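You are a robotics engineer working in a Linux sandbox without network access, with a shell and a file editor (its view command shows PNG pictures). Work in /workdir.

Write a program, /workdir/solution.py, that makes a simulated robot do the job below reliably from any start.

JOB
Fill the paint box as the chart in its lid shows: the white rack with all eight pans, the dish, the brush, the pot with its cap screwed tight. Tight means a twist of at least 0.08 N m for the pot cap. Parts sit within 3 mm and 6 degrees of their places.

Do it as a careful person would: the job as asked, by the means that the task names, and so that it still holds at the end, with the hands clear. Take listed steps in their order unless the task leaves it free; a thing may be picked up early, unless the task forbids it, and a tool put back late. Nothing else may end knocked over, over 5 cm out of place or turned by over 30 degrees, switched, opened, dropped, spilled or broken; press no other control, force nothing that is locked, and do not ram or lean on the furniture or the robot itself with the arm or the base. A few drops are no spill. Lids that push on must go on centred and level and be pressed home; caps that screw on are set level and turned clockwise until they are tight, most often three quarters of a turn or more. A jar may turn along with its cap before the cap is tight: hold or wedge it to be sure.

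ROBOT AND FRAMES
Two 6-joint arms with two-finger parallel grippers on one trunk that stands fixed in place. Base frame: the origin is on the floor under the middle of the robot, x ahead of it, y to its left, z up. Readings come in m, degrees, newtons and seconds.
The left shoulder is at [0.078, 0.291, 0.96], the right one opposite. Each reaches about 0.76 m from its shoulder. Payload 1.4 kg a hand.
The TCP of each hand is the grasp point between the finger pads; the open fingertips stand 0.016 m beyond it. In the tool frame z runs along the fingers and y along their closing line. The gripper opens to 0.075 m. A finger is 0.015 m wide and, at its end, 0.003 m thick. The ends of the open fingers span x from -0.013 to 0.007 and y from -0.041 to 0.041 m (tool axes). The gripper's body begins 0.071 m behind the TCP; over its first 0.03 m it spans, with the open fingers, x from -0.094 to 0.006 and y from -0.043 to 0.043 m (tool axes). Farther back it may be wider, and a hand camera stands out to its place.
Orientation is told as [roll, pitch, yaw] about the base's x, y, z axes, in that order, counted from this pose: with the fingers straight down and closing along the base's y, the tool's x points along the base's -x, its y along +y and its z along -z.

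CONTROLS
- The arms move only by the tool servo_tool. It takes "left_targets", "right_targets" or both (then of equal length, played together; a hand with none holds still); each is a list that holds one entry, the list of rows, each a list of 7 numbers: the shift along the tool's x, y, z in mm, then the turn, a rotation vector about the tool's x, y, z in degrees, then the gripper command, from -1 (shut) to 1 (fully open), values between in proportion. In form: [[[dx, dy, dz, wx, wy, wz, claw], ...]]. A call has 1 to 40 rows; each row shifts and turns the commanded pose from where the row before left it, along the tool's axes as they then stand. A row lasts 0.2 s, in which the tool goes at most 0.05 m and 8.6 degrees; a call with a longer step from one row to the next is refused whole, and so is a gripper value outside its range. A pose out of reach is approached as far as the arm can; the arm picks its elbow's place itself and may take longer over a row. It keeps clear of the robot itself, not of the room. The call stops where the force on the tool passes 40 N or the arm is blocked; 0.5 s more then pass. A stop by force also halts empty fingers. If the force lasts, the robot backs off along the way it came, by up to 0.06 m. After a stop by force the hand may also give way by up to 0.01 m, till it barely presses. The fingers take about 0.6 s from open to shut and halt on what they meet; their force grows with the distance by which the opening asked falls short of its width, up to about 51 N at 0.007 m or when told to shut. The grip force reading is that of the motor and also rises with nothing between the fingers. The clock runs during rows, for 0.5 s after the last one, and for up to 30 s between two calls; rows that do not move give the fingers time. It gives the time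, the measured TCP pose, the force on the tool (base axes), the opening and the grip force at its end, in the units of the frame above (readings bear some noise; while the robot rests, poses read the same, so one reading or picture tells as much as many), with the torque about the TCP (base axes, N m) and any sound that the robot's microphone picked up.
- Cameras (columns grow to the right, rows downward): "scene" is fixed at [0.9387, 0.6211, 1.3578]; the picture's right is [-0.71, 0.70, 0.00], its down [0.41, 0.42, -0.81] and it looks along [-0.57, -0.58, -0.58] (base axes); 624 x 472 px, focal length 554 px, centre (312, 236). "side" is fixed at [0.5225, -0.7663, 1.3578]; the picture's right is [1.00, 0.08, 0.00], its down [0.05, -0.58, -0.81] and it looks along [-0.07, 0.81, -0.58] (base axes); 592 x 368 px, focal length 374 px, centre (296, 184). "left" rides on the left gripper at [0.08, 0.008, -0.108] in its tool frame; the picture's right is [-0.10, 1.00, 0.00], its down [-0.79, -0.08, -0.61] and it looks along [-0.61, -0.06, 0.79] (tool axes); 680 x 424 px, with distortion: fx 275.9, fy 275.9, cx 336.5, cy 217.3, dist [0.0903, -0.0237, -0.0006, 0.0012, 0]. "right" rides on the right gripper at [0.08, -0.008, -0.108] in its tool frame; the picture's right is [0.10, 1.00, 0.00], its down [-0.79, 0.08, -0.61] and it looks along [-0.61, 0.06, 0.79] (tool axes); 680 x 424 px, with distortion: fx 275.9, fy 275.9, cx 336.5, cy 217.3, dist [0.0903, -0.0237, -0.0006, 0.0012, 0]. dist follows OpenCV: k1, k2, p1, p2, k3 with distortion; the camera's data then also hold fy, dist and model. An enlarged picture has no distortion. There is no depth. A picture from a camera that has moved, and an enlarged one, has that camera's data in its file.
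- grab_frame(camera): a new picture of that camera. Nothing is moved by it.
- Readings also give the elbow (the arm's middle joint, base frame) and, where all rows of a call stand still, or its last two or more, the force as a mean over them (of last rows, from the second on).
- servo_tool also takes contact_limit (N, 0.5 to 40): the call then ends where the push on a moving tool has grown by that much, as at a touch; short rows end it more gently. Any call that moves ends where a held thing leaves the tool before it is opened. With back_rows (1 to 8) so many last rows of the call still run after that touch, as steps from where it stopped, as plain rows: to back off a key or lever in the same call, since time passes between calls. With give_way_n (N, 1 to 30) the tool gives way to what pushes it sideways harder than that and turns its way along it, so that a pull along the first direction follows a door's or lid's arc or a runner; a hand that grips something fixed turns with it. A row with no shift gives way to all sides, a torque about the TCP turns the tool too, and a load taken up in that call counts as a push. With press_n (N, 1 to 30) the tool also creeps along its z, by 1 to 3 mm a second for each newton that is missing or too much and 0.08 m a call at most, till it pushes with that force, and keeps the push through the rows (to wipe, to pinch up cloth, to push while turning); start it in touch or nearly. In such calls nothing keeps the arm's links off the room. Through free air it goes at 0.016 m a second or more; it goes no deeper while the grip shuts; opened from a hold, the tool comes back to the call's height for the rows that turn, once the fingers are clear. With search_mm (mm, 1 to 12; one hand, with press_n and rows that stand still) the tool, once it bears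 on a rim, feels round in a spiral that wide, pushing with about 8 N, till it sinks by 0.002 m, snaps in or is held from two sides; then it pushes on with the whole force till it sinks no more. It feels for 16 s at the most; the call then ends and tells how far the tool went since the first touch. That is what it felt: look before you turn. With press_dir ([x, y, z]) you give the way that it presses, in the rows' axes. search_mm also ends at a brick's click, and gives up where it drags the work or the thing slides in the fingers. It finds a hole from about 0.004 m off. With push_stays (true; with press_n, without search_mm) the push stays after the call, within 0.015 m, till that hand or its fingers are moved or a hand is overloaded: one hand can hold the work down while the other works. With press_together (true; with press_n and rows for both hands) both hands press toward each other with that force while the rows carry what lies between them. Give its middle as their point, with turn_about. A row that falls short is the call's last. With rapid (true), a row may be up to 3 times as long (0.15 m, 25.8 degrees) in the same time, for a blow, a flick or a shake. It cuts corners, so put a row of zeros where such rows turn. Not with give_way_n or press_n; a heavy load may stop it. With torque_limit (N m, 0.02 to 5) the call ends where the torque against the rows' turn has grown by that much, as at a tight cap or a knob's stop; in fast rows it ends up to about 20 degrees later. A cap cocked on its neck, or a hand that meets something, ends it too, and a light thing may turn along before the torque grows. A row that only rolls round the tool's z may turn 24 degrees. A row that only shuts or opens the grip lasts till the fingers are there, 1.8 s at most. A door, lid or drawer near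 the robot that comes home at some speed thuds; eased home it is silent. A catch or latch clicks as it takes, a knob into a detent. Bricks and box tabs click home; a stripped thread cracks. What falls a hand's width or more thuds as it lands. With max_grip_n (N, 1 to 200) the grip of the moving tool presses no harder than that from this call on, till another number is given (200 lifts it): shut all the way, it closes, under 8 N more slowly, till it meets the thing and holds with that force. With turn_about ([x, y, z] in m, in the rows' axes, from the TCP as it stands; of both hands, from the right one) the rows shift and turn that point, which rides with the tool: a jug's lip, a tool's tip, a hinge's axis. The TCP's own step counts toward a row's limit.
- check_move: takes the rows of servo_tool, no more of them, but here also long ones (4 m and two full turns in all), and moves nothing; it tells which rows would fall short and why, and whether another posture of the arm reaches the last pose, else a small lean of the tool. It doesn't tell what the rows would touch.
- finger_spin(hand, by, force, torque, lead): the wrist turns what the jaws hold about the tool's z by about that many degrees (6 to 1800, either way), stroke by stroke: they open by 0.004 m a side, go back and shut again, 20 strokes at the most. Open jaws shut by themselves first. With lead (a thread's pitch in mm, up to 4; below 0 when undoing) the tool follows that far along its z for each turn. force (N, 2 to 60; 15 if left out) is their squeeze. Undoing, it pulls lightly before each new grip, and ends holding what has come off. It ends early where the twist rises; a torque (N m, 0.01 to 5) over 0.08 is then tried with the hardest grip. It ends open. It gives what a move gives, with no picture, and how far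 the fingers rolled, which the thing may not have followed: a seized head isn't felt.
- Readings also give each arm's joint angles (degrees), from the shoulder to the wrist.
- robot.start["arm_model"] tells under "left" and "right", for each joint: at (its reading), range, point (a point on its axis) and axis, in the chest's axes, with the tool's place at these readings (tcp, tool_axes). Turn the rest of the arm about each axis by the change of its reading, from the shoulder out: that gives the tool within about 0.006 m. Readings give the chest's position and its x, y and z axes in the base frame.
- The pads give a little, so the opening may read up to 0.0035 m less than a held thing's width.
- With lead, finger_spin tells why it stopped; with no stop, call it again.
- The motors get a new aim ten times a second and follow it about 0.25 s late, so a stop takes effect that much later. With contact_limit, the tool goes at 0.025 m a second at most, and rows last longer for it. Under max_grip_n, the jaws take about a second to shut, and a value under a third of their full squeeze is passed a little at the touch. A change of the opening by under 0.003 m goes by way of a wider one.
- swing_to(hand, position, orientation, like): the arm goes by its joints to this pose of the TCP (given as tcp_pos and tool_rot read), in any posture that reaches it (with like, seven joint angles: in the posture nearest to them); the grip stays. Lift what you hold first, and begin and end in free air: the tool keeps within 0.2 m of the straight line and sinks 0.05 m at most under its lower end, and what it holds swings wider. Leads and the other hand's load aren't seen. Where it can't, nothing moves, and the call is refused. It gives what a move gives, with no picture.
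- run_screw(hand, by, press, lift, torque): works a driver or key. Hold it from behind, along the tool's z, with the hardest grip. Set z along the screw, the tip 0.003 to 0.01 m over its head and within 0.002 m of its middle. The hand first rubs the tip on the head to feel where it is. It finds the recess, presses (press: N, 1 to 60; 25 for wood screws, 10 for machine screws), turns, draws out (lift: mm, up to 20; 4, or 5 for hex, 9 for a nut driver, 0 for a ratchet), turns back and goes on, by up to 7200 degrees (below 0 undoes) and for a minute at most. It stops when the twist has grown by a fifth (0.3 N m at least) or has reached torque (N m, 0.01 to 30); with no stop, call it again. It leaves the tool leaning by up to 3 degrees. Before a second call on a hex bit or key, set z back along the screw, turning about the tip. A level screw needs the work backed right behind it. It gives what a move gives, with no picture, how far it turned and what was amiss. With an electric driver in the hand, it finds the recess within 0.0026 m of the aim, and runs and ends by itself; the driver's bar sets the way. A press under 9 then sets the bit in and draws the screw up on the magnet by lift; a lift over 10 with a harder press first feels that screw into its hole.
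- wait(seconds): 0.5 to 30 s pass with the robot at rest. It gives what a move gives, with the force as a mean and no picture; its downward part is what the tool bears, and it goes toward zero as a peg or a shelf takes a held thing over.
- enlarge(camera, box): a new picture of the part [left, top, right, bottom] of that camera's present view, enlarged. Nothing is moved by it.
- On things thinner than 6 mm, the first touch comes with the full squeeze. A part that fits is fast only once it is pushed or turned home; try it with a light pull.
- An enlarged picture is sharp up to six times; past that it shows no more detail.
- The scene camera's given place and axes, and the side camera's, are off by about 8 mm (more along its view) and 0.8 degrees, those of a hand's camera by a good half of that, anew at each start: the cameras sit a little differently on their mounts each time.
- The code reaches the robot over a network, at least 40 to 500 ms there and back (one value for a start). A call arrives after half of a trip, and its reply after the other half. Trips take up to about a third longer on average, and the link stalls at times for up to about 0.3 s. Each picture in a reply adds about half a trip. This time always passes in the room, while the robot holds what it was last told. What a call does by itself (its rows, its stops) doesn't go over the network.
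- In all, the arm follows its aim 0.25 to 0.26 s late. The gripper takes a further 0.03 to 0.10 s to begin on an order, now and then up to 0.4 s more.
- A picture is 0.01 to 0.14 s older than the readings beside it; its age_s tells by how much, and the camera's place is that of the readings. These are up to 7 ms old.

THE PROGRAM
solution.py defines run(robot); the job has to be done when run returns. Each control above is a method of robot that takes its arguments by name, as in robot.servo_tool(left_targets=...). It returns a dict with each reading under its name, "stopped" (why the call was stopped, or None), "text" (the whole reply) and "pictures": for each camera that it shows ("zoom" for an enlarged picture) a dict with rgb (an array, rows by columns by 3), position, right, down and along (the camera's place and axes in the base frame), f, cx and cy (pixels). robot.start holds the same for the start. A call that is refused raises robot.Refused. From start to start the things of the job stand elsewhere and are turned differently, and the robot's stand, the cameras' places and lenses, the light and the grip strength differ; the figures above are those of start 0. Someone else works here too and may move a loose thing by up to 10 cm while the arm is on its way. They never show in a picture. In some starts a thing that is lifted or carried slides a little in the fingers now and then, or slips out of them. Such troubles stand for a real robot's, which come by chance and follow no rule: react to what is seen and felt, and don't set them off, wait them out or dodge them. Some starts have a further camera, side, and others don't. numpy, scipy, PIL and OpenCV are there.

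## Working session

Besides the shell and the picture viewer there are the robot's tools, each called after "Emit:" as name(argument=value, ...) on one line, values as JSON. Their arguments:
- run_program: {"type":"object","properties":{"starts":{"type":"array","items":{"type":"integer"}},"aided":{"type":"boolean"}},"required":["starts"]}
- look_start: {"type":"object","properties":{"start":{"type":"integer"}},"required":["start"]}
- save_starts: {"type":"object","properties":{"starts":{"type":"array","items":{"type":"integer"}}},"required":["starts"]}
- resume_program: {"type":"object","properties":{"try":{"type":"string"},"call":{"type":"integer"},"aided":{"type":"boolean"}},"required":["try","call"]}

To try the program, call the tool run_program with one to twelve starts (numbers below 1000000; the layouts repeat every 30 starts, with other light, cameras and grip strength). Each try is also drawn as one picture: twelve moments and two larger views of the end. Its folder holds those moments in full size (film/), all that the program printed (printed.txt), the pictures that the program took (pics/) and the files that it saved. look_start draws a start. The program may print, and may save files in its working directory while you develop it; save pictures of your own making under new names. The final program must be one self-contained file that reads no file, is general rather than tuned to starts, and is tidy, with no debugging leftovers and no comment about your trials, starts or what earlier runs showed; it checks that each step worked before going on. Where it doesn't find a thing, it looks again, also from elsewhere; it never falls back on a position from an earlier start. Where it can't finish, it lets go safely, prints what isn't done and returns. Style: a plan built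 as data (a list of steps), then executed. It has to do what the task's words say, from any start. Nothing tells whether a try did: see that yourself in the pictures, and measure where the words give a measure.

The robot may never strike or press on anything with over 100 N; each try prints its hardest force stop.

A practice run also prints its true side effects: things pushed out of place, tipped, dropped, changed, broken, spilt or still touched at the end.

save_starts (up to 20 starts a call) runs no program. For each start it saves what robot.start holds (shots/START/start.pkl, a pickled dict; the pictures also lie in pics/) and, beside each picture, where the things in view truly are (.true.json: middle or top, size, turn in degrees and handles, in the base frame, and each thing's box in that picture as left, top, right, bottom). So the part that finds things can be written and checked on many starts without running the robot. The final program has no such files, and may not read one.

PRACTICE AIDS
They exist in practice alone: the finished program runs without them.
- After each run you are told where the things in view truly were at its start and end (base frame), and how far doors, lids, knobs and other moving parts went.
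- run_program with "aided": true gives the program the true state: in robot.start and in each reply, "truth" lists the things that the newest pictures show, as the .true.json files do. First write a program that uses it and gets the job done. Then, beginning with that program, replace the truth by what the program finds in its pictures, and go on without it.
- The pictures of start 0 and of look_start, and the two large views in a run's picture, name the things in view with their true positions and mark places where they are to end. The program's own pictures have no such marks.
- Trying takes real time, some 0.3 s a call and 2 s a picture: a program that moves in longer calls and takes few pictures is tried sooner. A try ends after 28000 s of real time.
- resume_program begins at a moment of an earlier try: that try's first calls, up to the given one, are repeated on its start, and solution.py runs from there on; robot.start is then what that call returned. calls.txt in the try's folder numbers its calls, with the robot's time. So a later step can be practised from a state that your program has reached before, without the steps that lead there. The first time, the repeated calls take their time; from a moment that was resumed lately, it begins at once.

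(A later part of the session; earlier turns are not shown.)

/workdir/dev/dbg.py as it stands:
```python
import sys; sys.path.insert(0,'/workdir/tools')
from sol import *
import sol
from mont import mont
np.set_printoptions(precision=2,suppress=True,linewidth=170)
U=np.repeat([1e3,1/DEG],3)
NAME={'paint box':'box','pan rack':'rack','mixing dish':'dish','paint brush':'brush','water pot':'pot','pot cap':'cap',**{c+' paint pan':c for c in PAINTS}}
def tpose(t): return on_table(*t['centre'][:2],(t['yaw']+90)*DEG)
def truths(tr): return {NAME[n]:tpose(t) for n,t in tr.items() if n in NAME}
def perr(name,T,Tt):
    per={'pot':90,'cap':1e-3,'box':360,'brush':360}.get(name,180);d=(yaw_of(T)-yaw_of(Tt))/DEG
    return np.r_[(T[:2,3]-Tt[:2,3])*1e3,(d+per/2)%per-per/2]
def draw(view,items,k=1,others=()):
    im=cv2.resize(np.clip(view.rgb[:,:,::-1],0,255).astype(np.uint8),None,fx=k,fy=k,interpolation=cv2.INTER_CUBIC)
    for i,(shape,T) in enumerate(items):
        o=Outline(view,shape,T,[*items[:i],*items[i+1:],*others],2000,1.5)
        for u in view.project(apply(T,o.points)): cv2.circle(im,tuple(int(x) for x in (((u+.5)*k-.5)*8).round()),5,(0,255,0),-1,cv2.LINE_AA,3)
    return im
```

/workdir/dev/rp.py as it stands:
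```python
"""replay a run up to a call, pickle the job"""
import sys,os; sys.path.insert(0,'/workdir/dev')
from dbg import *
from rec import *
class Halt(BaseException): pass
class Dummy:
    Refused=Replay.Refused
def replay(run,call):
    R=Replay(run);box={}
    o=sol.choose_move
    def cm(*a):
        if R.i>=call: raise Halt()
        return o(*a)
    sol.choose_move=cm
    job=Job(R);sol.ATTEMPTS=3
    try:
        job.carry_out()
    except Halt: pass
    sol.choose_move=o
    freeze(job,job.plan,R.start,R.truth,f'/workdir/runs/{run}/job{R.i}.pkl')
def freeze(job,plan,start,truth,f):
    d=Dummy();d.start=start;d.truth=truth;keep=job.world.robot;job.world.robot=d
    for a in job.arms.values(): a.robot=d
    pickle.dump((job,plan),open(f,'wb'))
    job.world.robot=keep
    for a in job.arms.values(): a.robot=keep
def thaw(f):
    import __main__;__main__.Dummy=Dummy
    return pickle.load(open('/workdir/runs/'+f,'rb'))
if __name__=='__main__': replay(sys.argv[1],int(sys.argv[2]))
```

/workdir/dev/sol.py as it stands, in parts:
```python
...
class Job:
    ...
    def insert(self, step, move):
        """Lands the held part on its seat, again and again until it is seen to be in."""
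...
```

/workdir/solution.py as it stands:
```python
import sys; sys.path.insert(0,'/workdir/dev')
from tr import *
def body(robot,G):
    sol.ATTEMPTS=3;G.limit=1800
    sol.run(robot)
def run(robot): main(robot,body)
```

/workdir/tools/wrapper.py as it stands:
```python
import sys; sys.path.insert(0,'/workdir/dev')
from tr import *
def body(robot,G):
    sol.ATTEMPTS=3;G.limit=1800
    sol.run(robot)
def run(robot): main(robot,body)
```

```bash
cd /workdir; cat > /tmp/rp030.py <<'E'
import sys,importlib; sys.path.insert(0,'/workdir/dev')
sys.modules['sol']=importlib.import_module('sol030')
import rp
rp.replay(sys.argv[1],int(sys.argv[2]))
E
grep -n "TROUBLE\|PICK\|RAKE\|set " runs/030_start181/trace.txt | tail -40; (nohup nice python /tmp/rp030.py 030_start181 300 > /tmp/rp181.log 2>&1 &) ; cmp solution.py tools/wrapper.py && echo same
```

```text
17:[23 60] TROUBLE no way to bring the pink to its place
18:[23 60] TROUBLE no way to bring the pink to its place
19:[23 60] PICK purple left w 19 lean 30 cost 2.2 3.8  q [ 29.  35. 108.   6.  97.  13.]
31:[48 116] PICK red left w 19 lean 30 cost 2.2 2.9  q [  2.  42.  96.  12.  80. -17.]
43:[73 159] PICK blue left w 19 lean 30 cost 2.5 3.2  q [ -1.  42.  93.  41.  60. -83.]
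55:[96 208] PICK orange left w 19 lean 30 cost 3.0 2.8  q [ 27.  59.  61.  61. 120.  96.]
67:[126 268] PICK green left w 19 lean 30 cost 2.6 3.4  q [ 17.  54.  71.  36. 115.  54.]
82:[148 307] PICK yellow left w 19 lean 30 cost 2.5 2.8  q [ -6.  51.  77.  35.  64. -55.]
96:[171 351] PICK black left w 19 lean 30 cost 2.5 4.3  q [ 43.  50.  79.  28. 111.  45.]
107:[193 392] PICK pink left w 19 lean 30 cost 4.2 5.3  q [ 33.  39. 101.   9.  92.   5.]
118:[215 433] PICK rack left w 10.6 lean 30 cost 3.5 2.9 spot q [10. 61. 56. 32. 94.  9.]
123:[225 452]  set down at [480.  -0.] 0
126:[234 471]  set [479.4    0.88] err [-0.6 -0.1  0.2] z 0.774 tilt 0
127:[234 471] PICK rack right w 10.6 lean 36 cost 3.4 4.2  q [ 40.  45.  88.  18. 110.  33.]
138:[260 527] PICK dish right w 46 lean 30 cost 3.0 2.7  q [-6. 64. 54. 32. 92.  5.]
150:[282 569] PICK brush right w 11.5 lean 8 cost 1.9 2.0  q [ -1.  51.  78.  52.  80. -88.]
162:[307 618] TROUBLE no way to bring the pot to its place
163:[307 618] TROUBLE no way to bring the pot to its place
164:[307 618] TROUBLE no way to bring the pot to its place
165:[307 618] TROUBLE no way to bring the cap to its place
166:[307 618] TROUBLE no way to bring the cap to its place
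167:[307 618] TROUBLE no way to bring the cap to its place
190:[310 648] TROUBLE no way to bring the pot to its place
191:[310 648] TROUBLE no way to bring the pot to its place
192:[310 648] TROUBLE no way to bring the pot to its place
193:[310 648] TROUBLE no way to bring the cap to its place
194:[310 648] TROUBLE no way to bring the cap to its place
195:[310 648] TROUBLE no way to bring the cap to its place
218:[313 679] PICK box right w 6.7 lean 24 cost 2.2 2.1 spot q [10. 56. 68. 34. 93.  9.]
221:[321 698]  set down at [564.44 -37.42] 0
226:[329 718]  set [570.14 -41.68] err [-0.9  1.3 -0.1] z 0.773 tilt 0
227:[329 718] PICK pot right w 0 lean 68 cost 8.7 8.7 spot q [  -1.   84.   43.  -11.   57. -105.]
229:[332 734]  RAKE pot [0.783, -0.251, 0.774]
231:[343 764]  set raked True [ 723.24 -254.54] [0.724, -0.254, 0.774] err [-0.8 -0.5  0.2] z 0.774 tilt 0
232:[343 764] PICK pot right w 40 lean 46 cost 5.5 5.8  q [ 4. 72. 44. 18. 90.  0.]
244:[367 819] PICK cap right w 37 lean 36 cost 2.8 5.5  q [  8.  47.  90.  10. 102.  18.]
254:[399 879] PICK cap left w 37 lean 30 cost 4.2 4.2  q [ 32.  56.  61.  39. 111.  42.]
269:[553 1132] PICK box right w 6.7 lean 24 cost 2.1 2.2 spot q [16. 52. 75. 31. 95. 16.]
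272:[562 1154]  set down at [587.67 -70.66] -1
278:[570 1172]  set [583.46 -70.5 ] err [ 0.5 -1.5  0.4] z 0.773 tilt 0
same
```

Emit:
run_program(starts=[126,211,216,219,222,223,226,228], aided=true)

```text
start 126: the program ran to its end; ended at 1119 s after 495 calls; force stops 0; side effects: none; picture: runs/031_start126/film.png
truly, at the start (base frame, m): paint box middle [0.433, -0.184, 0.773], turned -91.0 degrees; pan rack middle [0.508, 0.083, 0.774], turned -90.0 degrees; yellow paint pan middle [0.435, 0.058, 0.768], turned 40.0 degrees; orange paint pan middle [0.371, 0.003, 0.768], turned -74.0 degrees; red paint pan middle [0.439, 0.169, 0.768], turned 99.0 degrees; pink paint pan middle [0.338, 0.084, 0.768], turned -70.0 degrees; purple paint pan middle [0.307, 0.183, 0.768], turned 39.0 degrees; blue paint pan middle [0.346, 0.134, 0.768], turned 101.0 degrees; green paint pan middle [0.32, -0.16, 0.768], turned -36.0 degrees; black paint pan middle [0.389, 0.202, 0.768], turned -110.0 degrees; mixing dish middle [0.506, -0.428, 0.768], turned 59.0 degrees; water pot middle [0.634, -0.374, 0.774], turned -163.0 degrees; paint brush middle [0.317, -0.35, 0.766], turned -99.0 degrees; pot cap middle [0.397, -0.401, 0.766], turned -14.0 degrees; paint box lid middle [0.546, -0.187, 0.836], turned to 110.0 degrees (shut 0.0, open 110.0); folded glasses middle [0.578, 0.02, 0.781], turned -86.0 degrees
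truly, at the end (base frame, m): paint box middle [0.433, -0.184, 0.773], turned -91.0 degrees; pan rack middle [0.473, -0.185, 0.782], turned -91.0 degrees; yellow paint pan middle [0.475, -0.088, 0.78], turned -91.0 degrees; orange paint pan middle [0.475, -0.113, 0.78], turned -91.0 degrees; red paint pan middle [0.474, -0.139, 0.78], turned 89.0 degrees; pink paint pan middle [0.474, -0.164, 0.78], turned -91.0 degrees; purple paint pan middle [0.473, -0.206, 0.78], turned 89.0 degrees; blue paint pan middle [0.473, -0.231, 0.78], turned 89.0 degrees; green paint pan middle [0.472, -0.256, 0.78], turned 89.0 degrees; black paint pan middle [0.471, -0.282, 0.78], turned -91.0 degrees; mixing dish middle [0.425, -0.214, 0.776], turned 89.0 degrees; water pot middle [0.414, -0.099, 0.782], turned 178.0 degrees; paint brush middle [0.385, -0.211, 0.782], turned -91.0 degrees; pot cap middle [0.414, -0.099, 0.794], turned 59.0 degrees; gold star middle [0.39, -0.59, 0.782], turned -91.0 degrees; turntable middle [0.51, -0.595, 0.858], turned -87.0 degrees
truly, parts that move: paint box lid turns from 0 (shut) to 110 (open) degrees: 110 at the start, 110 to 110 on the way, 110 at the end
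The box is filled and the cap is tight.

start 211: the program ran to its end; ended at 682 s after 327 calls; force stops 0; side effects: none; picture: runs/031_start211/film.png
truly, at the start (base frame, m): paint box middle [0.595, -0.08, 0.773], turned -90.0 degrees; pan rack middle [0.636, 0.203, 0.774], turned -90.0 degrees; yellow paint pan middle [0.567, 0.309, 0.768], turned -144.0 degrees; orange paint pan middle [0.516, 0.126, 0.768], turned -23.0 degrees; red paint pan middle [0.554, 0.26, 0.768], turned -115.0 degrees; pink paint pan middle [0.475, 0.04, 0.768], turned -119.0 degrees; purple paint pan middle [0.468, 0.092, 0.768], turned 75.0 degrees; blue paint pan middle [0.487, 0.257, 0.768], turned 6.0 degrees; green paint pan middle [0.574, 0.192, 0.768], turned -50.0 degrees; black paint pan middle [0.464, -0.025, 0.768], turned -85.0 degrees; mixing dish middle [0.645, -0.356, 0.768], turned -102.0 degrees; water pot middle [0.783, -0.251, 0.774], turned -87.0 degrees; paint brush middle [0.51, -0.32, 0.766], turned -93.0 degrees; pot cap middle [0.585, -0.25, 0.766], turned 76.0 degrees; gold star middle [0.54, -0.49, 0.782], turned -91.0 degrees; paint box lid middle [0.708, -0.08, 0.836], turned to 110.0 degrees (shut 0.0, open 110.0)
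truly, at the end (base frame, m): paint box middle [0.595, -0.08, 0.773], turned -90.0 degrees; pan rack middle [0.634, -0.08, 0.782], turned -90.0 degrees; yellow paint pan middle [0.634, 0.016, 0.78], turned -90.0 degrees; orange paint pan middle [0.634, -0.009, 0.78], turned -91.0 degrees; red paint pan middle [0.634, -0.034, 0.78], turned -90.0 degrees; pink paint pan middle [0.634, -0.059, 0.78], turned -90.0 degrees; purple paint pan middle [0.634, -0.101, 0.78], turned 90.0 degrees; blue paint pan middle [0.634, -0.126, 0.78], turned 90.0 degrees; green paint pan middle [0.634, -0.151, 0.78], turned -90.0 degrees; black paint pan middle [0.634, -0.177, 0.78], turned -90.0 degrees; mixing dish middle [0.587, -0.11, 0.776], turned -90.0 degrees; water pot middle [0.783, -0.251, 0.774], turned -87.0 degrees; paint brush middle [0.547, -0.11, 0.782], turned -90.0 degrees; pot cap middle [0.585, -0.25, 0.766], turned 76.0 degrees; gold star middle [0.54, -0.49, 0.782], turned -91.0 degrees; cross beam middle [0.51, -0.635, 0.765], turned -86.0 degrees
truly, parts that move: paint box lid turns from 0 (shut) to 110 (open) degrees: 110 at the start, 110 to 110 on the way, 110 at the end
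Not done: pot, cap

start 216: the program ran to its end; ended at 834 s after 462 calls; force stops 0; side effects: none; picture: runs/031_start216/film.png
truly, at the start (base frame, m): paint box middle [0.433, -0.184, 0.773], turned -91.0 degrees; pan rack middle [0.508, 0.083, 0.774], turned -90.0 degrees; yellow paint pan middle [0.435, 0.058, 0.768], turned 40.0 degrees; orange paint pan middle [0.371, 0.003, 0.768], turned -74.0 degrees; red paint pan middle [0.439, 0.169, 0.768], turned 99.0 degrees; pink paint pan middle [0.338, 0.084, 0.768], turned -70.0 degrees; purple paint pan middle [0.307, 0.183, 0.768], turned 39.0 degrees; blue paint pan middle [0.346, 0.134, 0.768], turned 101.0 degrees; green paint pan middle [0.32, -0.16, 0.768], turned -36.0 degrees; black paint pan middle [0.389, 0.202, 0.768], turned -110.0 degrees; mixing dish middle [0.506, -0.428, 0.768], turned 59.0 degrees; water pot middle [0.634, -0.374, 0.774], turned -163.0 degrees; paint brush middle [0.317, -0.35, 0.766], turned -99.0 degrees; pot cap middle [0.397, -0.401, 0.766], turned -14.0 degrees; paint box lid middle [0.546, -0.187, 0.836], turned to 110.0 degrees (shut 0.0, open 110.0); folded glasses middle [0.578, 0.02, 0.781], turned -86.0 degrees
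truly, at the end (base frame, m): paint box middle [0.434, -0.184, 0.773], turned -91.0 degrees; pan rack middle [0.473, -0.185, 0.782], turned -91.0 degrees; yellow paint pan middle [0.475, -0.088, 0.78], turned -91.0 degrees; orange paint pan middle [0.474, -0.114, 0.78], turned -91.0 degrees; red paint pan middle [0.474, -0.139, 0.78], turned 89.0 degrees; pink paint pan middle [0.474, -0.165, 0.78], turned -91.0 degrees; purple paint pan middle [0.472, -0.206, 0.78], turned -91.0 degrees; blue paint pan middle [0.472, -0.231, 0.78], turned 89.0 degrees; green paint pan middle [0.472, -0.256, 0.78], turned 89.0 degrees; black paint pan middle [0.471, -0.282, 0.78], turned -91.0 degrees; mixing dish middle [0.425, -0.214, 0.776], turned 89.0 degrees; water pot middle [0.414, -0.099, 0.782], turned 178.0 degrees; paint brush middle [0.385, -0.212, 0.782], turned -91.0 degrees; pot cap middle [0.414, -0.099, 0.794], turned 60.0 degrees; gold star middle [0.39, -0.59, 0.782], turned -91.0 degrees; turntable middle [0.51, -0.595, 0.858], turned -87.0 degrees
truly, parts that move: paint box lid turns from 0 (shut) to 110 (open) degrees: 110 at the start, 110 to 110 on the way, 110 at the end
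The box is filled and the cap is tight.

start 219: the program ran to its end; ended at 1053 s after 576 calls; force stops 0; side effects: none; picture: runs/031_start219/film.png
truly, at the start (base frame, m): paint box middle [0.505, -0.133, 0.773], turned -93.0 degrees; pan rack middle [0.561, 0.149, 0.774], turned -92.0 degrees; yellow paint pan middle [0.426, 0.117, 0.768], turned -86.0 degrees; orange paint pan middle [0.382, 0.004, 0.768], turned -14.0 degrees; red paint pan middle [0.423, 0.174, 0.768], turned 48.0 degrees; pink paint pan middle [0.374, -0.05, 0.768], turned 77.0 degrees; purple paint pan middle [0.371, 0.209, 0.768], turned 45.0 degrees; blue paint pan middle [0.404, 0.069, 0.768], turned 42.0 degrees; green paint pan middle [0.455, 0.043, 0.768], turned -15.0 degrees; black paint pan middle [0.483, 0.186, 0.768], turned -63.0 degrees; mixing dish middle [0.505, -0.319, 0.768], turned 0.0 degrees; water pot middle [0.39, -0.165, 0.774], turned -79.0 degrees; paint brush middle [0.381, -0.316, 0.766], turned -97.0 degrees; pot cap middle [0.643, -0.223, 0.766], turned 100.0 degrees; paint box lid middle [0.618, -0.14, 0.836], turned to 110.0 degrees (shut 0.0, open 110.0); folded glasses middle [0.628, 0.07, 0.781], turned -86.0 degrees
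truly, at the end (base frame, m): paint box middle [0.495, -0.124, 0.773], turned -92.0 degrees; pan rack middle [0.535, -0.125, 0.782], turned -91.0 degrees; yellow paint pan middle [0.537, -0.028, 0.78], turned -91.0 degrees; orange paint pan middle [0.536, -0.053, 0.78], turned 89.0 degrees; red paint pan middle [0.536, -0.079, 0.78], turned 89.0 degrees; pink paint pan middle [0.535, -0.105, 0.78], turned 89.0 degrees; purple paint pan middle [0.535, -0.146, 0.78], turned 89.0 degrees; blue paint pan middle [0.534, -0.171, 0.78], turned 89.0 degrees; green paint pan middle [0.533, -0.197, 0.78], turned 89.0 degrees; black paint pan middle [0.533, -0.222, 0.78], turned -91.0 degrees; mixing dish middle [0.487, -0.154, 0.776], turned 89.0 degrees; water pot middle [0.477, -0.039, 0.782], turned -92.0 degrees; paint brush middle [0.446, -0.153, 0.782], turned -92.0 degrees; pot cap middle [0.477, -0.039, 0.794], turned 144.0 degrees; gold star middle [0.44, -0.54, 0.782], turned -91.0 degrees; cross beam middle [0.41, -0.685, 0.765], turned -86.0 degrees
truly, parts that move: paint box lid turns from 0 (shut) to 110 (open) degrees: 110 at the start, 110 to 110 on the way, 110 at the end
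The box is filled and the cap is tight.

start 222: the program ran to its end; ended at 1262 s after 601 calls; force stops 0; side effects: none; picture: runs/031_start222/film.png
truly, at the start (base frame, m): paint box middle [0.59, -0.102, 0.773], turned -94.0 degrees; pan rack middle [0.623, 0.182, 0.774], turned -89.0 degrees; yellow paint pan middle [0.685, 0.188, 0.768], turned 156.0 degrees; orange paint pan middle [0.573, 0.165, 0.768], turned -169.0 degrees; red paint pan middle [0.474, 0.199, 0.768], turned -144.0 degrees; pink paint pan middle [0.493, 0.144, 0.768], turned 87.0 degrees; purple paint pan middle [0.536, 0.076, 0.768], turned -170.0 degrees; blue paint pan middle [0.464, 0.093, 0.768], turned 27.0 degrees; green paint pan middle [0.455, 0.003, 0.768], turned 137.0 degrees; black paint pan middle [0.475, -0.093, 0.768], turned -108.0 degrees; mixing dish middle [0.758, -0.355, 0.768], turned 147.0 degrees; water pot middle [0.56, -0.432, 0.774], turned 32.0 degrees; paint brush middle [0.468, -0.357, 0.766], turned -98.0 degrees; pot cap middle [0.652, -0.353, 0.766], turned -19.0 degrees; paint box lid middle [0.702, -0.109, 0.836], turned to 110.0 degrees (shut 0.0, open 110.0)
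truly, at the end (base frame, m): paint box middle [0.59, -0.102, 0.773], turned -94.0 degrees; pan rack middle [0.629, -0.105, 0.782], turned -94.0 degrees; yellow paint pan middle [0.635, -0.008, 0.78], turned 86.0 degrees; orange paint pan middle [0.633, -0.034, 0.78], turned -94.0 degrees; red paint pan middle [0.632, -0.059, 0.78], turned -94.0 degrees; pink paint pan middle [0.63, -0.085, 0.78], turned 87.0 degrees; purple paint pan middle [0.628, -0.125, 0.78], turned -94.0 degrees; blue paint pan middle [0.626, -0.151, 0.78], turned 86.0 degrees; green paint pan middle [0.625, -0.176, 0.78], turned 86.0 degrees; black paint pan middle [0.623, -0.202, 0.78], turned -93.0 degrees; mixing dish middle [0.58, -0.132, 0.776], turned -93.0 degrees; water pot middle [0.574, -0.016, 0.782], turned 86.0 degrees; paint brush middle [0.539, -0.128, 0.782], turned -94.0 degrees; pot cap middle [0.574, -0.016, 0.794], turned 38.0 degrees; gold star middle [0.54, -0.54, 0.782], turned -91.0 degrees; cross beam middle [0.51, -0.685, 0.765], turned -86.0 degrees
truly, parts that move: paint box lid turns from 0 (shut) to 110 (open) degrees: 110 at the start, 110 to 110 on the way, 110 at the end
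The box is filled and the cap is tight.

start 223: the program ran to its end; ended at 944 s after 533 calls; force stops 0; side effects: none; picture: runs/031_start223/film.png
truly, at the start (base frame, m): paint box middle [0.503, 0.023, 0.773], turned -91.0 degrees; pan rack middle [0.52, 0.335, 0.774], turned -87.0 degrees; yellow paint pan middle [0.405, 0.316, 0.768], turned 44.0 degrees; orange paint pan middle [0.436, 0.194, 0.768], turned 27.0 degrees; red paint pan middle [0.444, 0.399, 0.768], turned -173.0 degrees; pink paint pan middle [0.343, 0.117, 0.768], turned -18.0 degrees; purple paint pan middle [0.364, 0.17, 0.768], turned 136.0 degrees; blue paint pan middle [0.458, 0.335, 0.768], turned 23.0 degrees; green paint pan middle [0.442, 0.247, 0.768], turned -156.0 degrees; black paint pan middle [0.709, 0.252, 0.768], turned 4.0 degrees; mixing dish middle [0.596, -0.199, 0.768], turned -13.0 degrees; water pot middle [0.357, -0.234, 0.774], turned -155.0 degrees; paint brush middle [0.453, -0.254, 0.766], turned -106.0 degrees; pot cap middle [0.365, -0.102, 0.766], turned 29.0 degrees; folded glasses middle [0.628, 0.22, 0.781], turned -86.0 degrees; paint box lid middle [0.615, 0.022, 0.836], turned to 110.0 degrees (shut 0.0, open 110.0)
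truly, at the end (base frame, m): paint box middle [0.503, 0.023, 0.773], turned -91.0 degrees; pan rack middle [0.542, 0.023, 0.782], turned -91.0 degrees; yellow paint pan middle [0.543, 0.12, 0.78], turned 89.0 degrees; orange paint pan middle [0.543, 0.095, 0.78], turned 89.0 degrees; red paint pan middle [0.543, 0.069, 0.78], turned -91.0 degrees; pink paint pan middle [0.542, 0.044, 0.78], turned 89.0 degrees; purple paint pan middle [0.542, 0.002, 0.78], turned 89.0 degrees; blue paint pan middle [0.542, -0.023, 0.78], turned 89.0 degrees; green paint pan middle [0.542, -0.048, 0.78], turned -91.0 degrees; black paint pan middle [0.541, -0.074, 0.78], turned -91.0 degrees; mixing dish middle [0.494, -0.007, 0.776], turned 89.0 degrees; water pot middle [0.483, 0.108, 0.782], turned -92.0 degrees; paint brush middle [0.455, -0.006, 0.782], turned -91.0 degrees; pot cap middle [0.483, 0.108, 0.794], turned 102.0 degrees; gold star middle [0.44, -0.39, 0.782], turned -91.0 degrees; cross beam middle [0.41, -0.535, 0.765], turned -86.0 degrees
truly, parts that move: paint box lid turns from 0 (shut) to 110 (open) degrees: 110 at the start, 110 to 110 on the way, 110 at the end
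The box is filled and the cap is tight.

start 226: the program ran to its end; ended at 1112 s after 534 calls; force stops 0; side effects: none; picture: runs/031_start226/film.png
truly, at the start (base frame, m): paint box middle [0.499, 0.024, 0.773], turned -91.0 degrees; pan rack middle [0.54, 0.315, 0.774], turned -101.0 degrees; yellow paint pan middle [0.398, 0.201, 0.768], turned 47.0 degrees; orange paint pan middle [0.457, 0.267, 0.768], turned -99.0 degrees; red paint pan middle [0.364, 0.406, 0.768], turned 116.0 degrees; pink paint pan middle [0.389, 0.349, 0.768], turned -91.0 degrees; purple paint pan middle [0.462, 0.315, 0.768], turned -71.0 degrees; blue paint pan middle [0.378, 0.285, 0.768], turned -124.0 degrees; green paint pan middle [0.372, -0.082, 0.768], turned -21.0 degrees; black paint pan middle [0.373, 0.135, 0.768], turned -112.0 degrees; mixing dish middle [0.639, -0.28, 0.768], turned 18.0 degrees; water pot middle [0.377, 0.055, 0.774], turned -50.0 degrees; paint brush middle [0.428, -0.26, 0.766], turned -130.0 degrees; pot cap middle [0.62, -0.102, 0.766], turned -48.0 degrees; gold star middle [0.44, -0.39, 0.782], turned -91.0 degrees; cross beam middle [0.41, -0.535, 0.765], turned -86.0 degrees
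truly, at the end (base frame, m): paint box middle [0.495, 0.03, 0.773], turned -90.0 degrees; pan rack middle [0.535, 0.03, 0.782], turned -90.0 degrees; yellow paint pan middle [0.535, 0.127, 0.78], turned 90.0 degrees; orange paint pan middle [0.535, 0.102, 0.78], turned -90.0 degrees; red paint pan middle [0.535, 0.076, 0.78], turned 90.0 degrees; pink paint pan middle [0.535, 0.051, 0.78], turned -90.0 degrees; purple paint pan middle [0.535, 0.01, 0.78], turned 90.0 degrees; blue paint pan middle [0.535, -0.016, 0.78], turned -90.0 degrees; green paint pan middle [0.535, -0.041, 0.78], turned 90.0 degrees; black paint pan middle [0.535, -0.067, 0.78], turned -90.0 degrees; mixing dish middle [0.487, 0.0, 0.776], turned 90.0 degrees; water pot middle [0.474, 0.115, 0.782], turned 0.0 degrees; paint brush middle [0.448, 0.0, 0.782], turned -90.0 degrees; pot cap middle [0.474, 0.115, 0.794], turned 27.0 degrees; gold star middle [0.44, -0.39, 0.782], turned -91.0 degrees; cross beam middle [0.41, -0.535, 0.765], turned -86.0 degrees
truly, parts that move: paint box lid turns from 0 (shut) to 110 (open) degrees: 110 at the start, 110 to 110 on the way, 110 at the end
The box is filled and the cap is tight.

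start 228: the program ran to its end; ended at 1236 s after 611 calls; force stops 0; side effects: none; picture: runs/031_start228/film.png
truly, at the start (base frame, m): paint box middle [0.545, -0.18, 0.773], turned -90.0 degrees; pan rack middle [0.573, 0.11, 0.774], turned -71.0 degrees; yellow paint pan middle [0.464, 0.043, 0.768], turned 18.0 degrees; orange paint pan middle [0.433, -0.258, 0.768], turned 40.0 degrees; red paint pan middle [0.412, -0.019, 0.768], turned -22.0 degrees; pink paint pan middle [0.435, -0.144, 0.768], turned -172.0 degrees; purple paint pan middle [0.479, 0.116, 0.768], turned -129.0 degrees; blue paint pan middle [0.45, 0.215, 0.768], turned 172.0 degrees; green paint pan middle [0.426, 0.133, 0.768], turned 36.0 degrees; black paint pan middle [0.433, -0.077, 0.768], turned -96.0 degrees; mixing dish middle [0.544, -0.392, 0.768], turned -81.0 degrees; water pot middle [0.641, -0.354, 0.774], turned -11.0 degrees; paint brush middle [0.46, -0.436, 0.766], turned -83.0 degrees; pot cap middle [0.699, -0.415, 0.766], turned 82.0 degrees; paint box lid middle [0.657, -0.18, 0.836], turned to 110.0 degrees (shut 0.0, open 110.0); gold star middle [0.49, -0.59, 0.782], turned -91.0 degrees
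truly, at the end (base frame, m): paint box middle [0.545, -0.18, 0.773], turned -90.0 degrees; pan rack middle [0.585, -0.18, 0.782], turned -90.0 degrees; yellow paint pan middle [0.585, -0.084, 0.78], turned 90.0 degrees; orange paint pan middle [0.585, -0.109, 0.78], turned 90.0 degrees; red paint pan middle [0.585, -0.135, 0.78], turned 90.0 degrees; pink paint pan middle [0.585, -0.16, 0.78], turned -90.0 degrees; purple paint pan middle [0.585, -0.201, 0.78], turned 90.0 degrees; blue paint pan middle [0.585, -0.227, 0.78], turned 90.0 degrees; green paint pan middle [0.585, -0.252, 0.78], turned -90.0 degrees; black paint pan middle [0.585, -0.278, 0.78], turned -90.0 degrees; mixing dish middle [0.537, -0.21, 0.776], turned -90.0 degrees; water pot middle [0.524, -0.095, 0.782], turned -1.0 degrees; paint brush middle [0.496, -0.21, 0.782], turned -90.0 degrees; pot cap middle [0.524, -0.095, 0.794], turned 176.0 degrees; gold star middle [0.49, -0.59, 0.782], turned -91.0 degrees; cross beam middle [0.46, -0.735, 0.765], turned -86.0 degrees
truly, parts that move: paint box lid turns from 0 (shut) to 110 (open) degrees: 110 at the start, 110 to 110 on the way, 110 at the end
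The box is filled and the cap is tight.
```

```bash
cd /workdir; cp dev/sol.py dev/sol031.py; cat /tmp/rp181.log; ls runs/030_start181/*.pkl; grep -n "TROUBLE\|recover\|LOST\|UNSEATED\|SOUND" runs/031_*/trace.txt | cut -c1-170 | head -70; (nohup python dev/rp.py 031_start211 290 > /tmp/rp211.log 2>&1 &)
```

```text
Trouble: no way to bring the pink to its place.
Trouble: no way to bring the pink to its place.
runs/030_start181/job307.pkl
runs/031_start211/trace.txt:16:[23 52] TROUBLE no way to bring the pink to its place
runs/031_start211/trace.txt:17:[23 52] TROUBLE no way to bring the pink to its place
runs/031_start211/trace.txt:159:[317 581] TROUBLE no way to bring the pot to its place
runs/031_start211/trace.txt:160:[317 581] TROUBLE no way to bring the pot to its place
runs/031_start211/trace.txt:161:[317 581] TROUBLE no way to bring the pot to its place
runs/031_start211/trace.txt:162:[317 581] TROUBLE no way to bring the cap to its place
runs/031_start211/trace.txt:163:[317 581] TROUBLE no way to bring the cap to its place
runs/031_start211/trace.txt:164:[317 581] TROUBLE no way to bring the cap to its place
runs/031_start211/trace.txt:187:[320 612] TROUBLE no way to bring the pot to its place
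runs/031_start211/trace.txt:188:[320 612] TROUBLE no way to bring the pot to its place
runs/031_start211/trace.txt:189:[320 612] TROUBLE no way to bring the pot to its place
runs/031_start211/trace.txt:190:[320 612] TROUBLE no way to bring the cap to its place
runs/031_start211/trace.txt:191:[320 612] TROUBLE no way to bring the cap to its place
runs/031_start211/trace.txt:192:[320 612] TROUBLE no way to bring the cap to its place
runs/031_start211/trace.txt:215:[323 642] TROUBLE no way to bring the pot to its place
runs/031_start211/trace.txt:216:[323 642] TROUBLE no way to bring the pot to its place
runs/031_start211/trace.txt:217:[323 642] TROUBLE no way to bring the pot to its place
runs/031_start211/trace.txt:218:[323 642] TROUBLE no way to bring the cap to its place
runs/031_start211/trace.txt:219:[323 642] TROUBLE no way to bring the cap to its place
runs/031_start211/trace.txt:220:[323 642] TROUBLE no way to bring the cap to its place
runs/031_start219/trace.txt:129:[264 496]  recover dish the dish or the box is not where it should be
runs/031_start219/trace.txt:137:[277 520] TROUBLE the dish or the box is not where it should be
runs/031_start222/trace.txt:18:[24 62] TROUBLE no way to bring the pink to its place
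runs/031_start222/trace.txt:19:[24 62] TROUBLE no way to bring the pink to its place
runs/031_start222/trace.txt:153:[295 648]  recover rack the right arm was stopped: stopped in row 10 (right hand): the held thing left the tool; the commanded pose is now
runs/031_start222/trace.txt:155:[297 649] TROUBLE the right arm was stopped: stopped in row 10 (right hand): the held thing left the tool; the commanded pose is now the m
runs/031_start223/trace.txt:79:[153 283]    LOST yellow q0.01 c0.25 s1.00 err [  0.  -73.4   5.4] z 0.768 tilt 0
runs/031_start223/trace.txt:169:[381 705]  recover cap the cap is not held
runs/031_start223/trace.txt:171:[385 709] TROUBLE the cap is not held
runs/031_start226/trace.txt:147:[298 611] TROUBLE no way to bring the cap to its place
runs/031_start226/trace.txt:148:[298 611] TROUBLE no way to bring the cap to its place
runs/031_start226/trace.txt:149:[298 611] TROUBLE no way to bring the cap to its place
runs/031_start228/trace.txt:59:[137 306]    LOST yellow q0.01 c0.25 s1.00 err [-64.4  60.5   2.8] z 0.768 tilt 0
runs/031_start228/trace.txt:163:[368 792]  recover brush the right arm was stopped: stopped in row 9 (right hand): the held thing left the tool; the commanded pose is now
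runs/031_start228/trace.txt:165:[371 796] TROUBLE the right arm was stopped: stopped in row 9 (right hand): the held thing left the tool; the commanded pose is now the me
```

```bash
cd /workdir; cat src/g_world.py
```

```text
# ---------------------------------------------------------------- keeping track of the parts

SHAPES = {"box": box_shape(), "rack": rack_shape(), "dish": dish_shape(), "stand": stand_shape(), "brush": brush_shape(),
          "pot": pot_shape(), **{paint: Shape(pan_solids(paint), 1.2) for paint in PAINTS}, "cap": cap_shape()}
LID = lid_shape()
OPEN_FINGERS = Shape([solid for side in (-1, 1) for solid in placed(shift(y=side * FULL_WIDTH / 2), finger_solids(side)[:3])], 1.5)
UNKNOWN = spread(300, 0.3, 0.2, 60)
# How far a part may have gone unseen: on the table, off its seat, and between the pads.
MOVED, UNSEATED, SLID = spread(7, 0.1, 0.1, 8), spread(3, 3, 6, 6), np.diag(np.array([4, 1, 4, 2.5, 11, 2.5]) * UNITS) ** 2
TUMBLED = spread(5, 8, 12, 8)
GOOD_FIT = 0.33
Guess = namedtuple("Guess", "score pose doubt")


class Part(Frame):
    def __init__(self, kalman, name):
        super().__init__(kalman, np.eye(4), UNKNOWN)
        self.name, self.shape, self.look, self.handling = name, SHAPES[name], LOOKS[name], HANDLING.get(name)
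        self.found, self.ever_found = False, False
        self.skin, self.small = self.shape.skin(0.008), self.shape.radius < 0.035
        self.grasps, self.seat = grasps(self.handling) if self.handling else [], None
        if self.small or name == "dish":
            self.grasps += rakes(self.shape, len(self.handling.turns))
        if name in PAINTS:
            self.grasps += tumbles(self.shape)

    @property
    def home(self):
        return self.parent if isinstance(self.parent, Part) else None

    @property
    def held(self):
        return self.parent is not None and self.home is None

    @property
    def known(self):
        return self.found and (self.home is None or self.home.known)

    def rides_on(self, frame):
        return self.parent is frame or self.home is not None and self.home.rides_on(frame)

    def correct(self, twist):
        if self.name == "cap":
            axis = self.local[:3, 2]
            twist = np.r_[twist[:3], twist[3:] - axis * (axis @ twist[3:])]
        super().correct(twist)

    def score(self, fit):
        """How well a fit speaks for this part; the box is known from less of it."""
        return fit.quality * fit.colours * min(1, fit.shown + (0.4 if self.name == "box" else 0.2))

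    def lying(self, R):
        """The pose with given axes in which it touches the ground, with its middle over the origin."""
        corners = np.array(list(itertools.product(*zip(self.shape.low * [1, 1, 0], self.shape.high))))
        return pose(R, (*-R[:2] @ self.shape.middle, -(corners @ R[2]).min()))

    def rest(self):
        """Takes the part to lie on the table below where it is, on the face that is turned down most."""
        self.reset(on_table(*apply(self.pose, self.shape.middle)[:2], 0) @ self.lying(levelled(self.pose[:3, :3])), spread(2, 0.3, 0.2, 3))

    def corners(self, margin=0.0):
        low, high = self.shape.low - margin, self.shape.high + margin
        return apply(self.pose, np.array(list(itertools.product(*zip(low, high)))))

    def items(self, T=None):
        """Its shapes, where it is or in another pose."""
        return [(shape, self.pose if T is None else T) for shape in [self.shape] + [LID] * (self.name == "box")]

    def outline(self, T):
        """Points with margins that take up its room on the table in a pose."""
        points = np.vstack([apply(T, self.skin)] + [apply(T, shape.points[::3]) for shape, _ in self.items()[1:]])
        points[:, 2] = np.maximum(points[:, 2], TABLE + 0.012)
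        return np.pad(points, ((0, 0), (0, 1)), constant_values=0.01)


class TableMap:
    """Where the table is, and where something lies on it that is no known part."""

    def __init__(self):
        self.covered = np.full(TABLE_CELLS.shape[:2], np.nan)
        self.known, self.near_known = np.zeros((2, *self.covered.shape), np.uint8)
        self.resting_places = np.zeros((0, 2), np.int32)

    def note(self, view, items):
        """Takes in a view. The table is sure to be there only between things that have been seen lying on it."""
        free = cv2.erode(view.beside(items), np.ones((7, 7)))
        strange = view.from_above(~wooden(cv2.GaussianBlur(view.rgb, (0, 0), 0.8)) * free) > 0.6
        strange = cv2.blur(strange.astype(np.float32), (9, 9)) > 0.06
        blend = np.where(np.isnan(self.covered), strange, 0.65 * self.covered + 0.35 * strange)
        self.covered = np.where(view.from_above(free) > 0.9, blend, self.covered)

    def bears(self, part):
        """Takes in that a part lies on the table, which explains whatever has been seen there."""
        footprint = np.c_[self.cells(part.corners())][:, ::-1].astype(np.int32)
        self.resting_places = cv2.convexHull(np.vstack([self.resting_places, footprint]))[:, 0]
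        self.known = cv2.fillConvexPoly(self.known, self.resting_places, 1)
        self.near_known = cv2.dilate(self.known, np.ones((41, 41)))
        around = cv2.convexHull(np.c_[self.cells(part.corners(0.016))][:, ::-1].astype(np.int32))
        self.covered[cv2.fillConvexPoly(np.zeros_like(self.known), around, 1) > 0] = np.nan

    @staticmethod
    def cells(points):
        cells = ((points[:, :2] - TABLE_CELLS[0, 0, :2]) / CELL).round().astype(int)
        return tuple(np.clip(cells, 0, np.array(TABLE_CELLS.shape[:2]) - 1).T)

    def grazed_by(self, points):
        """Whether low points pass over clutter, or over ground that is not well known."""
        cells = self.cells(points[points[:, 2] < TABLE + 0.052])
        return (self.covered[cells] > 0.4).any() or not self.near_known[cells].all()

    def is_bare(self, points, sure):
        """Whether there is free table under the low ones of some points; surely, or as good as surely."""
        cells = self.cells(points[points[:, 2] < TABLE + 0.03])
        return (self.known if sure else self.near_known)[cells].all() and not (self.covered[cells] > 0.5).any()


class World:
    """The arms, the cameras and the parts, and the ways to look at them."""

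    def __init__(self, robot):
        self.robot, self.kalman, self.table = robot, Filter(), TableMap()
        self.arms = {hand: Arm(robot, self.kalman, hand) for hand in SIDE}
        self.cameras = {name: self.arms[name].camera if name in SIDE else Frame(self.kalman, camera_pose(picture), spread(7, 7, 0.7, 0.7))
                        for name, picture in robot.start["pictures"].items()}
        self.exposures = {name: [] for name in self.cameras}
        self.parts = {name: Part(self.kalman, name) for name in SHAPES}
        self.swatches, self.ignored = np.zeros((len(WELLS), len(PAINTS))), []

    def riders(self, part):
        return [other for other in self.parts.values() if other.rides_on(part)]

    def held_by(self, arm):
        return next((part for part in self.parts.values() if part.parent is arm.tool), None)

    def items(self, *without):
        return [item for part in self.parts.values() if part.known and part not in without for item in part.items()]

    def obstacles(self, *without):
        """The shapes to keep clear of; a lost part is taken to be where it was last."""
        return [item for part in self.parts.values() if part.ever_found and part not in (*without, *self.ignored) for item in part.items()]

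    @contextlib.contextmanager
    def ignoring(self, parts):
        self.ignored = [each for part in parts for each in (part, *self.riders(part))]
        try:
            yield
        finally:
            self.ignored = []

    def hands(self):
        return [item for arm in self.arms.values() for item in hand_items(arm.tool.pose, arm.width)]

    def view(self, name, points=None):
        """A new picture, enlarged on the points if there are any."""
        full = self.robot.start["pictures"][name]
        size, box = np.array(full["rgb"].shape[1::-1]), None
        if points is not None:
            local = apply(inverse(self.cameras[name].pose), points)
            pixels = full["f"] * local[:, :2] / np.maximum(local[:, 2:], 0.01) + [full["cx"], full["cy"]]
            low, high = np.clip(pixels.min(0) - 12, 0, size), np.clip(pixels.max(0) + 12, 0, size)
            half = size / 2 * max(((high - low) / size).max(), 0.3 if name in SIDE else 0.17)
            if half[0] < 0.4 * size[0]:
                middle = np.clip((low + high) / 2, half, size - half)
                box = [int(round(v)) for v in (*(middle - half), *(middle + half))]
        reply = self.robot.enlarge(camera=name, box=box) if box else self.robot.grab_frame(camera=name)
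        picture = reply["pictures"]["zoom" if box else name]
        if name in SIDE:
            self.arms[name].read(camera_pose(picture) @ inverse(self.arms[name].mount))
        return View(picture, name, self.cameras[name], self.exposures[name])

    def relation(self, view, frame):
        """How a frame's pose before the camera depends on the filter's errors, and its doubt."""
        view.T = view.camera.pose
        H = frame.slope(frame.pose[:3, 3]) - view.camera.slope(frame.pose[:3, 3])
        return H, H @ self.kalman.cov @ H.T + spread(0.2, 0.2, 0.15, 0.15)

    def accept(self, fit, H):
        if fit.quality > GOOD_FIT:
            self.kalman.update(H, fit.information, fit.pull, fit.floor)
        return fit.quality > GOOD_FIT

    def calibrate(self, arm):
        """Finds how the camera sits on the hand from the open fingers."""
        corners = np.array(list(itertools.product((-0.03, 0.015), (-0.052, 0.052), (-0.012, 0.028))))
        view = self.view(arm.hand, apply(arm.tool.pose, corners))
        H, doubt = self.relation(view, arm.tool)
        return self.accept(measure(view, OPEN_FINGERS, arm.tool.pose, doubt, [(PALM, arm.tool.pose)]), H)

    def figure(self, part, T):
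        """The shape that a part in a pose is fitted by, and the other things in the picture. Its pans help to fit the rack."""
        riders = self.riders(part)
        pans = [rider for rider in riders if part.name == "rack" and rider.seat is not None]
        carried = [(rider.shape, T @ inverse(part.pose) @ rider.pose) for rider in riders if rider.found and rider not in pans]
        return (rack_shape(tuple((pan.name, pan.seat[1, 3]) for pan in pans)) if pans else part.shape,
                self.items(part, *riders) + part.items(T)[1:] + carried + self.hands())

    def observe(self, view, part, slack=None):
        """Measures a part where it is expected, or within the slack if it fits clearly better there, the more so if tilted."""
        H, doubt = self.relation(view, part)
        shape, others = self.figure(part, part.pose)
        fit = measure(view, shape, part.pose, doubt, others)
        if slack is not None and fit.shown > 0.2 and fit.quality < 0.85:
            doubt = doubt + H[:, part.slot] @ slack @ H[:, part.slot].T
            wide = measure(view, shape, part.pose, doubt, others)
            if wide.shown > 0.2 and deviations(jump := offset(wide.pose, part.pose), doubt) < 5 and (
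                    wide.quality > max(fit.quality + 0.06 + 0.5 * np.hypot(*jump[3:5]), part.look.sure - 0.1)):
                part.loosen(slack)
                fit = wide
        if fit.pose is not None and part.held and part.small:
            ray = np.r_[fit.pose[:3, 3] - view.eye, 0, 0, 0]
            fit = fit._replace(floor=fit.floor + 0.1 ** 2 * np.outer(ray, ray))
        self.accept(fit, H)
        return fit

    def trial(self, view, part, T, slack):
        """Fits a part where it might be. Gives the score, the fit and the pose tried."""
        view.T, H = view.camera.pose, view.camera.slope(T[:3, 3])
        deviation = np.sqrt(np.diag(H @ self.kalman.cov @ H.T))
        shape, others = self.figure(part, T)
        fit = measure(view, shape, T, slack + spread(0, 0.5 + deviation[2] / MM, 0.3 + deviation[3:5].max() / DEG, 0), others)
        return part.score(fit), fit, T

    def detect(self, view, part, least=0.0, wary=False):
        """Looks for a part, with what is in it, anywhere on the table in a view; a doubtful find is enlarged.

        Other things can resemble a part, so a wary look asks more of a find that is away from its last place.
        """
        def nearby(T):
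            return part.ever_found and np.linalg.norm(T[:3, 3] - part.pose[:3, 3]) < 0.15

        view.T, riders = view.camera.pose, self.riders(part)
        slack = spread(0.1 * part.shape.radius / MM + 4, 0, 0, 6)
        places = spot(view, {each.look.colour for each in [part, *riders]}, part.look.patch, part.look.yaws * DEG,
                      self.items(part, *riders) + self.hands())
        places = [T @ variant for T in places for variant in (spins(2) if riders else part.look.variants)
                  if view.looks_down_on(T[:3, 3]) and (not part.found or nearby(T))]
        if not places:
            return
        score, fit, T = max((self.trial(view, part, T, slack) for T in places), key=lambda entry: entry[0])
        least = max(least, part.look.certain if wary and not nearby(T) else part.look.sure)
        if part.shape.radius < 0.13 and part.handling and not part.found and 0.6 * part.look.sure < score <= least:
            view = self.view(view.name, apply(T, 1.5 * part.skin))
            score, fit, T = self.trial(view, part, T, slack)
        if score > least and (part.name == "box" or self.has_room(part, fit.pose)):
            part.reset(T, UNKNOWN)
            part.found, part.ever_found, part.seat = self.accept(fit, self.relation(view, part)[0]), True, None

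    def rummage(self, view, part):
        """Guesses how a part lies near where it was last, on whichever face and on whatever."""
        view.T, last = view.camera.pose, apply(part.pose, part.shape.middle)
        shape, others = self.figure(part, part.pose)
        points, guesses = [last], []
        for colour in {part.look.colour, "white" if part.name in PAINTS else part.look.colour}:
            alike = [item for item in others if item[0] is LID or colour == "white" and item[0] is not SHAPES["box"]]
            for T in spot(view, [colour], part.look.patch, part.look.yaws * DEG, alike + self.hands()):
                point = T[:3, 3] + part.look.patch[2] * MM * UP
                if np.linalg.norm(point - last) < 0.13 and np.linalg.norm(np.array(points) - point, axis=1).min() > 0.007:
                    points.append(point)
        ways = [way for point in points for way in ways_of_lying(view, shape, point, part.look.faces, others)]
        for _, T in sorted(ways, key=lambda way: -way[0])[:14]:
            score, fit, _ = self.trial(view, part, T, TUMBLED)
            if score > 0.6 * part.look.sure:
                ray = np.r_[fit.pose[:3, 3] - view.eye, 0, 0, 0]
                guesses.append(Guess(score + 0.1 * (fit.pose[2, 2] > 0.8), fit.pose, TUMBLED / 4 + 0.04 ** 2 * np.outer(ray, ray)))
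        return sorted(guesses, key=lambda guess: -guess.score)[:6]

    def bear_out(self, view, part, guesses):
        """Takes the best guess from other views that fits this one as well, enlarged."""
        view = self.view(view.name, np.vstack([apply(guess.pose, 1.5 * part.skin) for guess in guesses]))
        trials = [(guess, *self.trial(view, part, guess.pose, guess.doubt)[:2]) for guess in guesses]
        trials = [(guess.score + score, guess, fit) for guess, score, fit in trials if score > part.look.sure and self.has_room(part, fit.pose)]
        if trials:
            _, guess, fit = max(trials, key=lambda entry: entry[0])
            part.reset(guess.pose, guess.doubt)
            part.found, part.seat = self.accept(fit, self.relation(view, part)[0]), None

    def has_room(self, part, T):
        """Whether a part in a pose keeps out of the table and the other parts, give or take a few millimetres."""
        points = np.pad(apply(T, part.skin), ((0, 0), (0, 1)), constant_values=MM)
        sunk = [np.percentile(shape.distance(apply(inverse(place), points[:, :3])), 3) for shape, place in self.items(part, *self.riders(part))]
        return min(sunk, default=0) > -2 * MM and points[:, 2].min() > TABLE - 10 * MM

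    def track(self, view, part):
        """Follows up a part that lies on the table. A long one can seem to fit where it no longer is."""
        part.loosen(spread(0.5, 0, 0, 0.5))
        view.T = view.camera.pose
        if not view.looks_down_on(part.pose[:3, 3]):
            return
        fit = self.observe(view, part, MOVED)
        if fit.quality > part.look.sure and part.handling:
            self.table.bears(part)
        if fit.quality < GOOD_FIT and fit.shown > (0.7 if part.small else 0.45):
            part.found = False
        elif not part.small and part.handling and fit.shown > 0.3 and fit.quality < 0.55:
            self.detect(view, part, part.score(fit) + 0.08)

    def note_chart(self, view):
        """Adds how much each swatch in the lid looks like each paint, against the paper under it."""
        view.T, box = view.camera.pose, self.parts["box"]
        pixels = view.project(apply(box.pose, np.array([SWATCHES, CHART_PAPER])))
        shown = view.trace([(LID, box.pose), *self.hands()], pixels.reshape(-1, 2))[1].reshape(2, -1) == 0
        swatch, paper = view.sample(pixels, 1)
        paints = (np.array([COLOURS[paint] for paint in PAINTS]) - 1.7 * SHEEN) / COLOURS["white"]
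        distance = np.linalg.norm((swatch / np.maximum(paper, 1))[:, None] - 1.1 * paints, axis=2)
        self.swatches += np.exp(-0.5 * (distance / 0.18) ** 2) * (shown & view.inside(pixels)).all(0)[:, None]

    def chart(self):
        """The paints in the order of the wells, or None while the chart has not been seen well."""
        wells, paints = linear_sum_assignment(self.swatches, maximize=True)
        return [PAINTS[k] for k in paints] if self.swatches[wells, paints].min() > 0.3 else None
```

```bash
cd /workdir; sleep 120; ls runs/031_start211/*.pkl; cat /tmp/rp211.log; sed -n 140,200p runs/031_start226/trace.txt | cut -c1-150 | grep -v "SEAT"
```

```text
runs/031_start211/job295.pkl
Trouble: no way to bring the pink to its place.
Trouble: no way to bring the pink to its place.
[286 589]   sight [ 0.6  2.1 34.2 -0.2 -0.5  0.6] q [0.62, 0.56] true [ 0.5  2.7 33.9] yaw 91 tilt 0
[289 596]   sight [-1.6  0.2  9.5  0.1  0.5 -0. ] q [0.6, 0.69] true [-1.5  0.6  8.9] yaw 90 tilt 1
[294 606]   press moved [-0.   0.1 -0.1 -0.  -0.1  0. ] F [0.2, 0.0, 7.0]
[295 606]   sight [-0.1 -0.2  0.4 -0.1  0.  -0.1] q [0.63, 0.65] true [-0.5 -0.4 -0.1] yaw 90 tilt 1
[295 606]    surprise 0.6
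[298 611]    surprise 0.2
[298 611] TROUBLE no way to bring the cap to its place
[298 611] TROUBLE no way to bring the cap to its place
[298 611] TROUBLE no way to bring the cap to its place
[300 634]    surprise 0.1
[300 634]    surprise 0.4
[300 634]    surprise 0.1
[300 634]    surprise 0.1
[300 634]    surprise 0.1
[300 634]    surprise 0.2
[300 634]    surprise 0.1
[300 634]    surprise 0.2
[300 634]    surprise 0.2
[300 634]    surprise 0.3
[300 634]    surprise 0.6
[300 634]    surprise 0.2
[303 650]    surprise 0.2
[303 650]    surprise 0.3
[303 650]    surprise 0.2
[303 650]    surprise 0.2
[303 650]    surprise 0.1
[303 650]    surprise 0.3
[303 650]    surprise 0.2
[303 650]    surprise 0.2
[303 650]    surprise 0.3
[303 650]    surprise 0.9
[303 650]    surprise 0.6
[303 650]    surprise 0.4
[303 650] PICK box right w 6.7 lean 16 cost 1.7 1.8 spot q [ 26.  51.  75.  42. 100.  26.]
[305 663]  approached True err [5.8 0.5 0.3] z 0.773 tilt 0
[310 672]  held w 6.9 in hand [-0.41  0.02 -0.41 -0.01  0.09 -0.  ]
```

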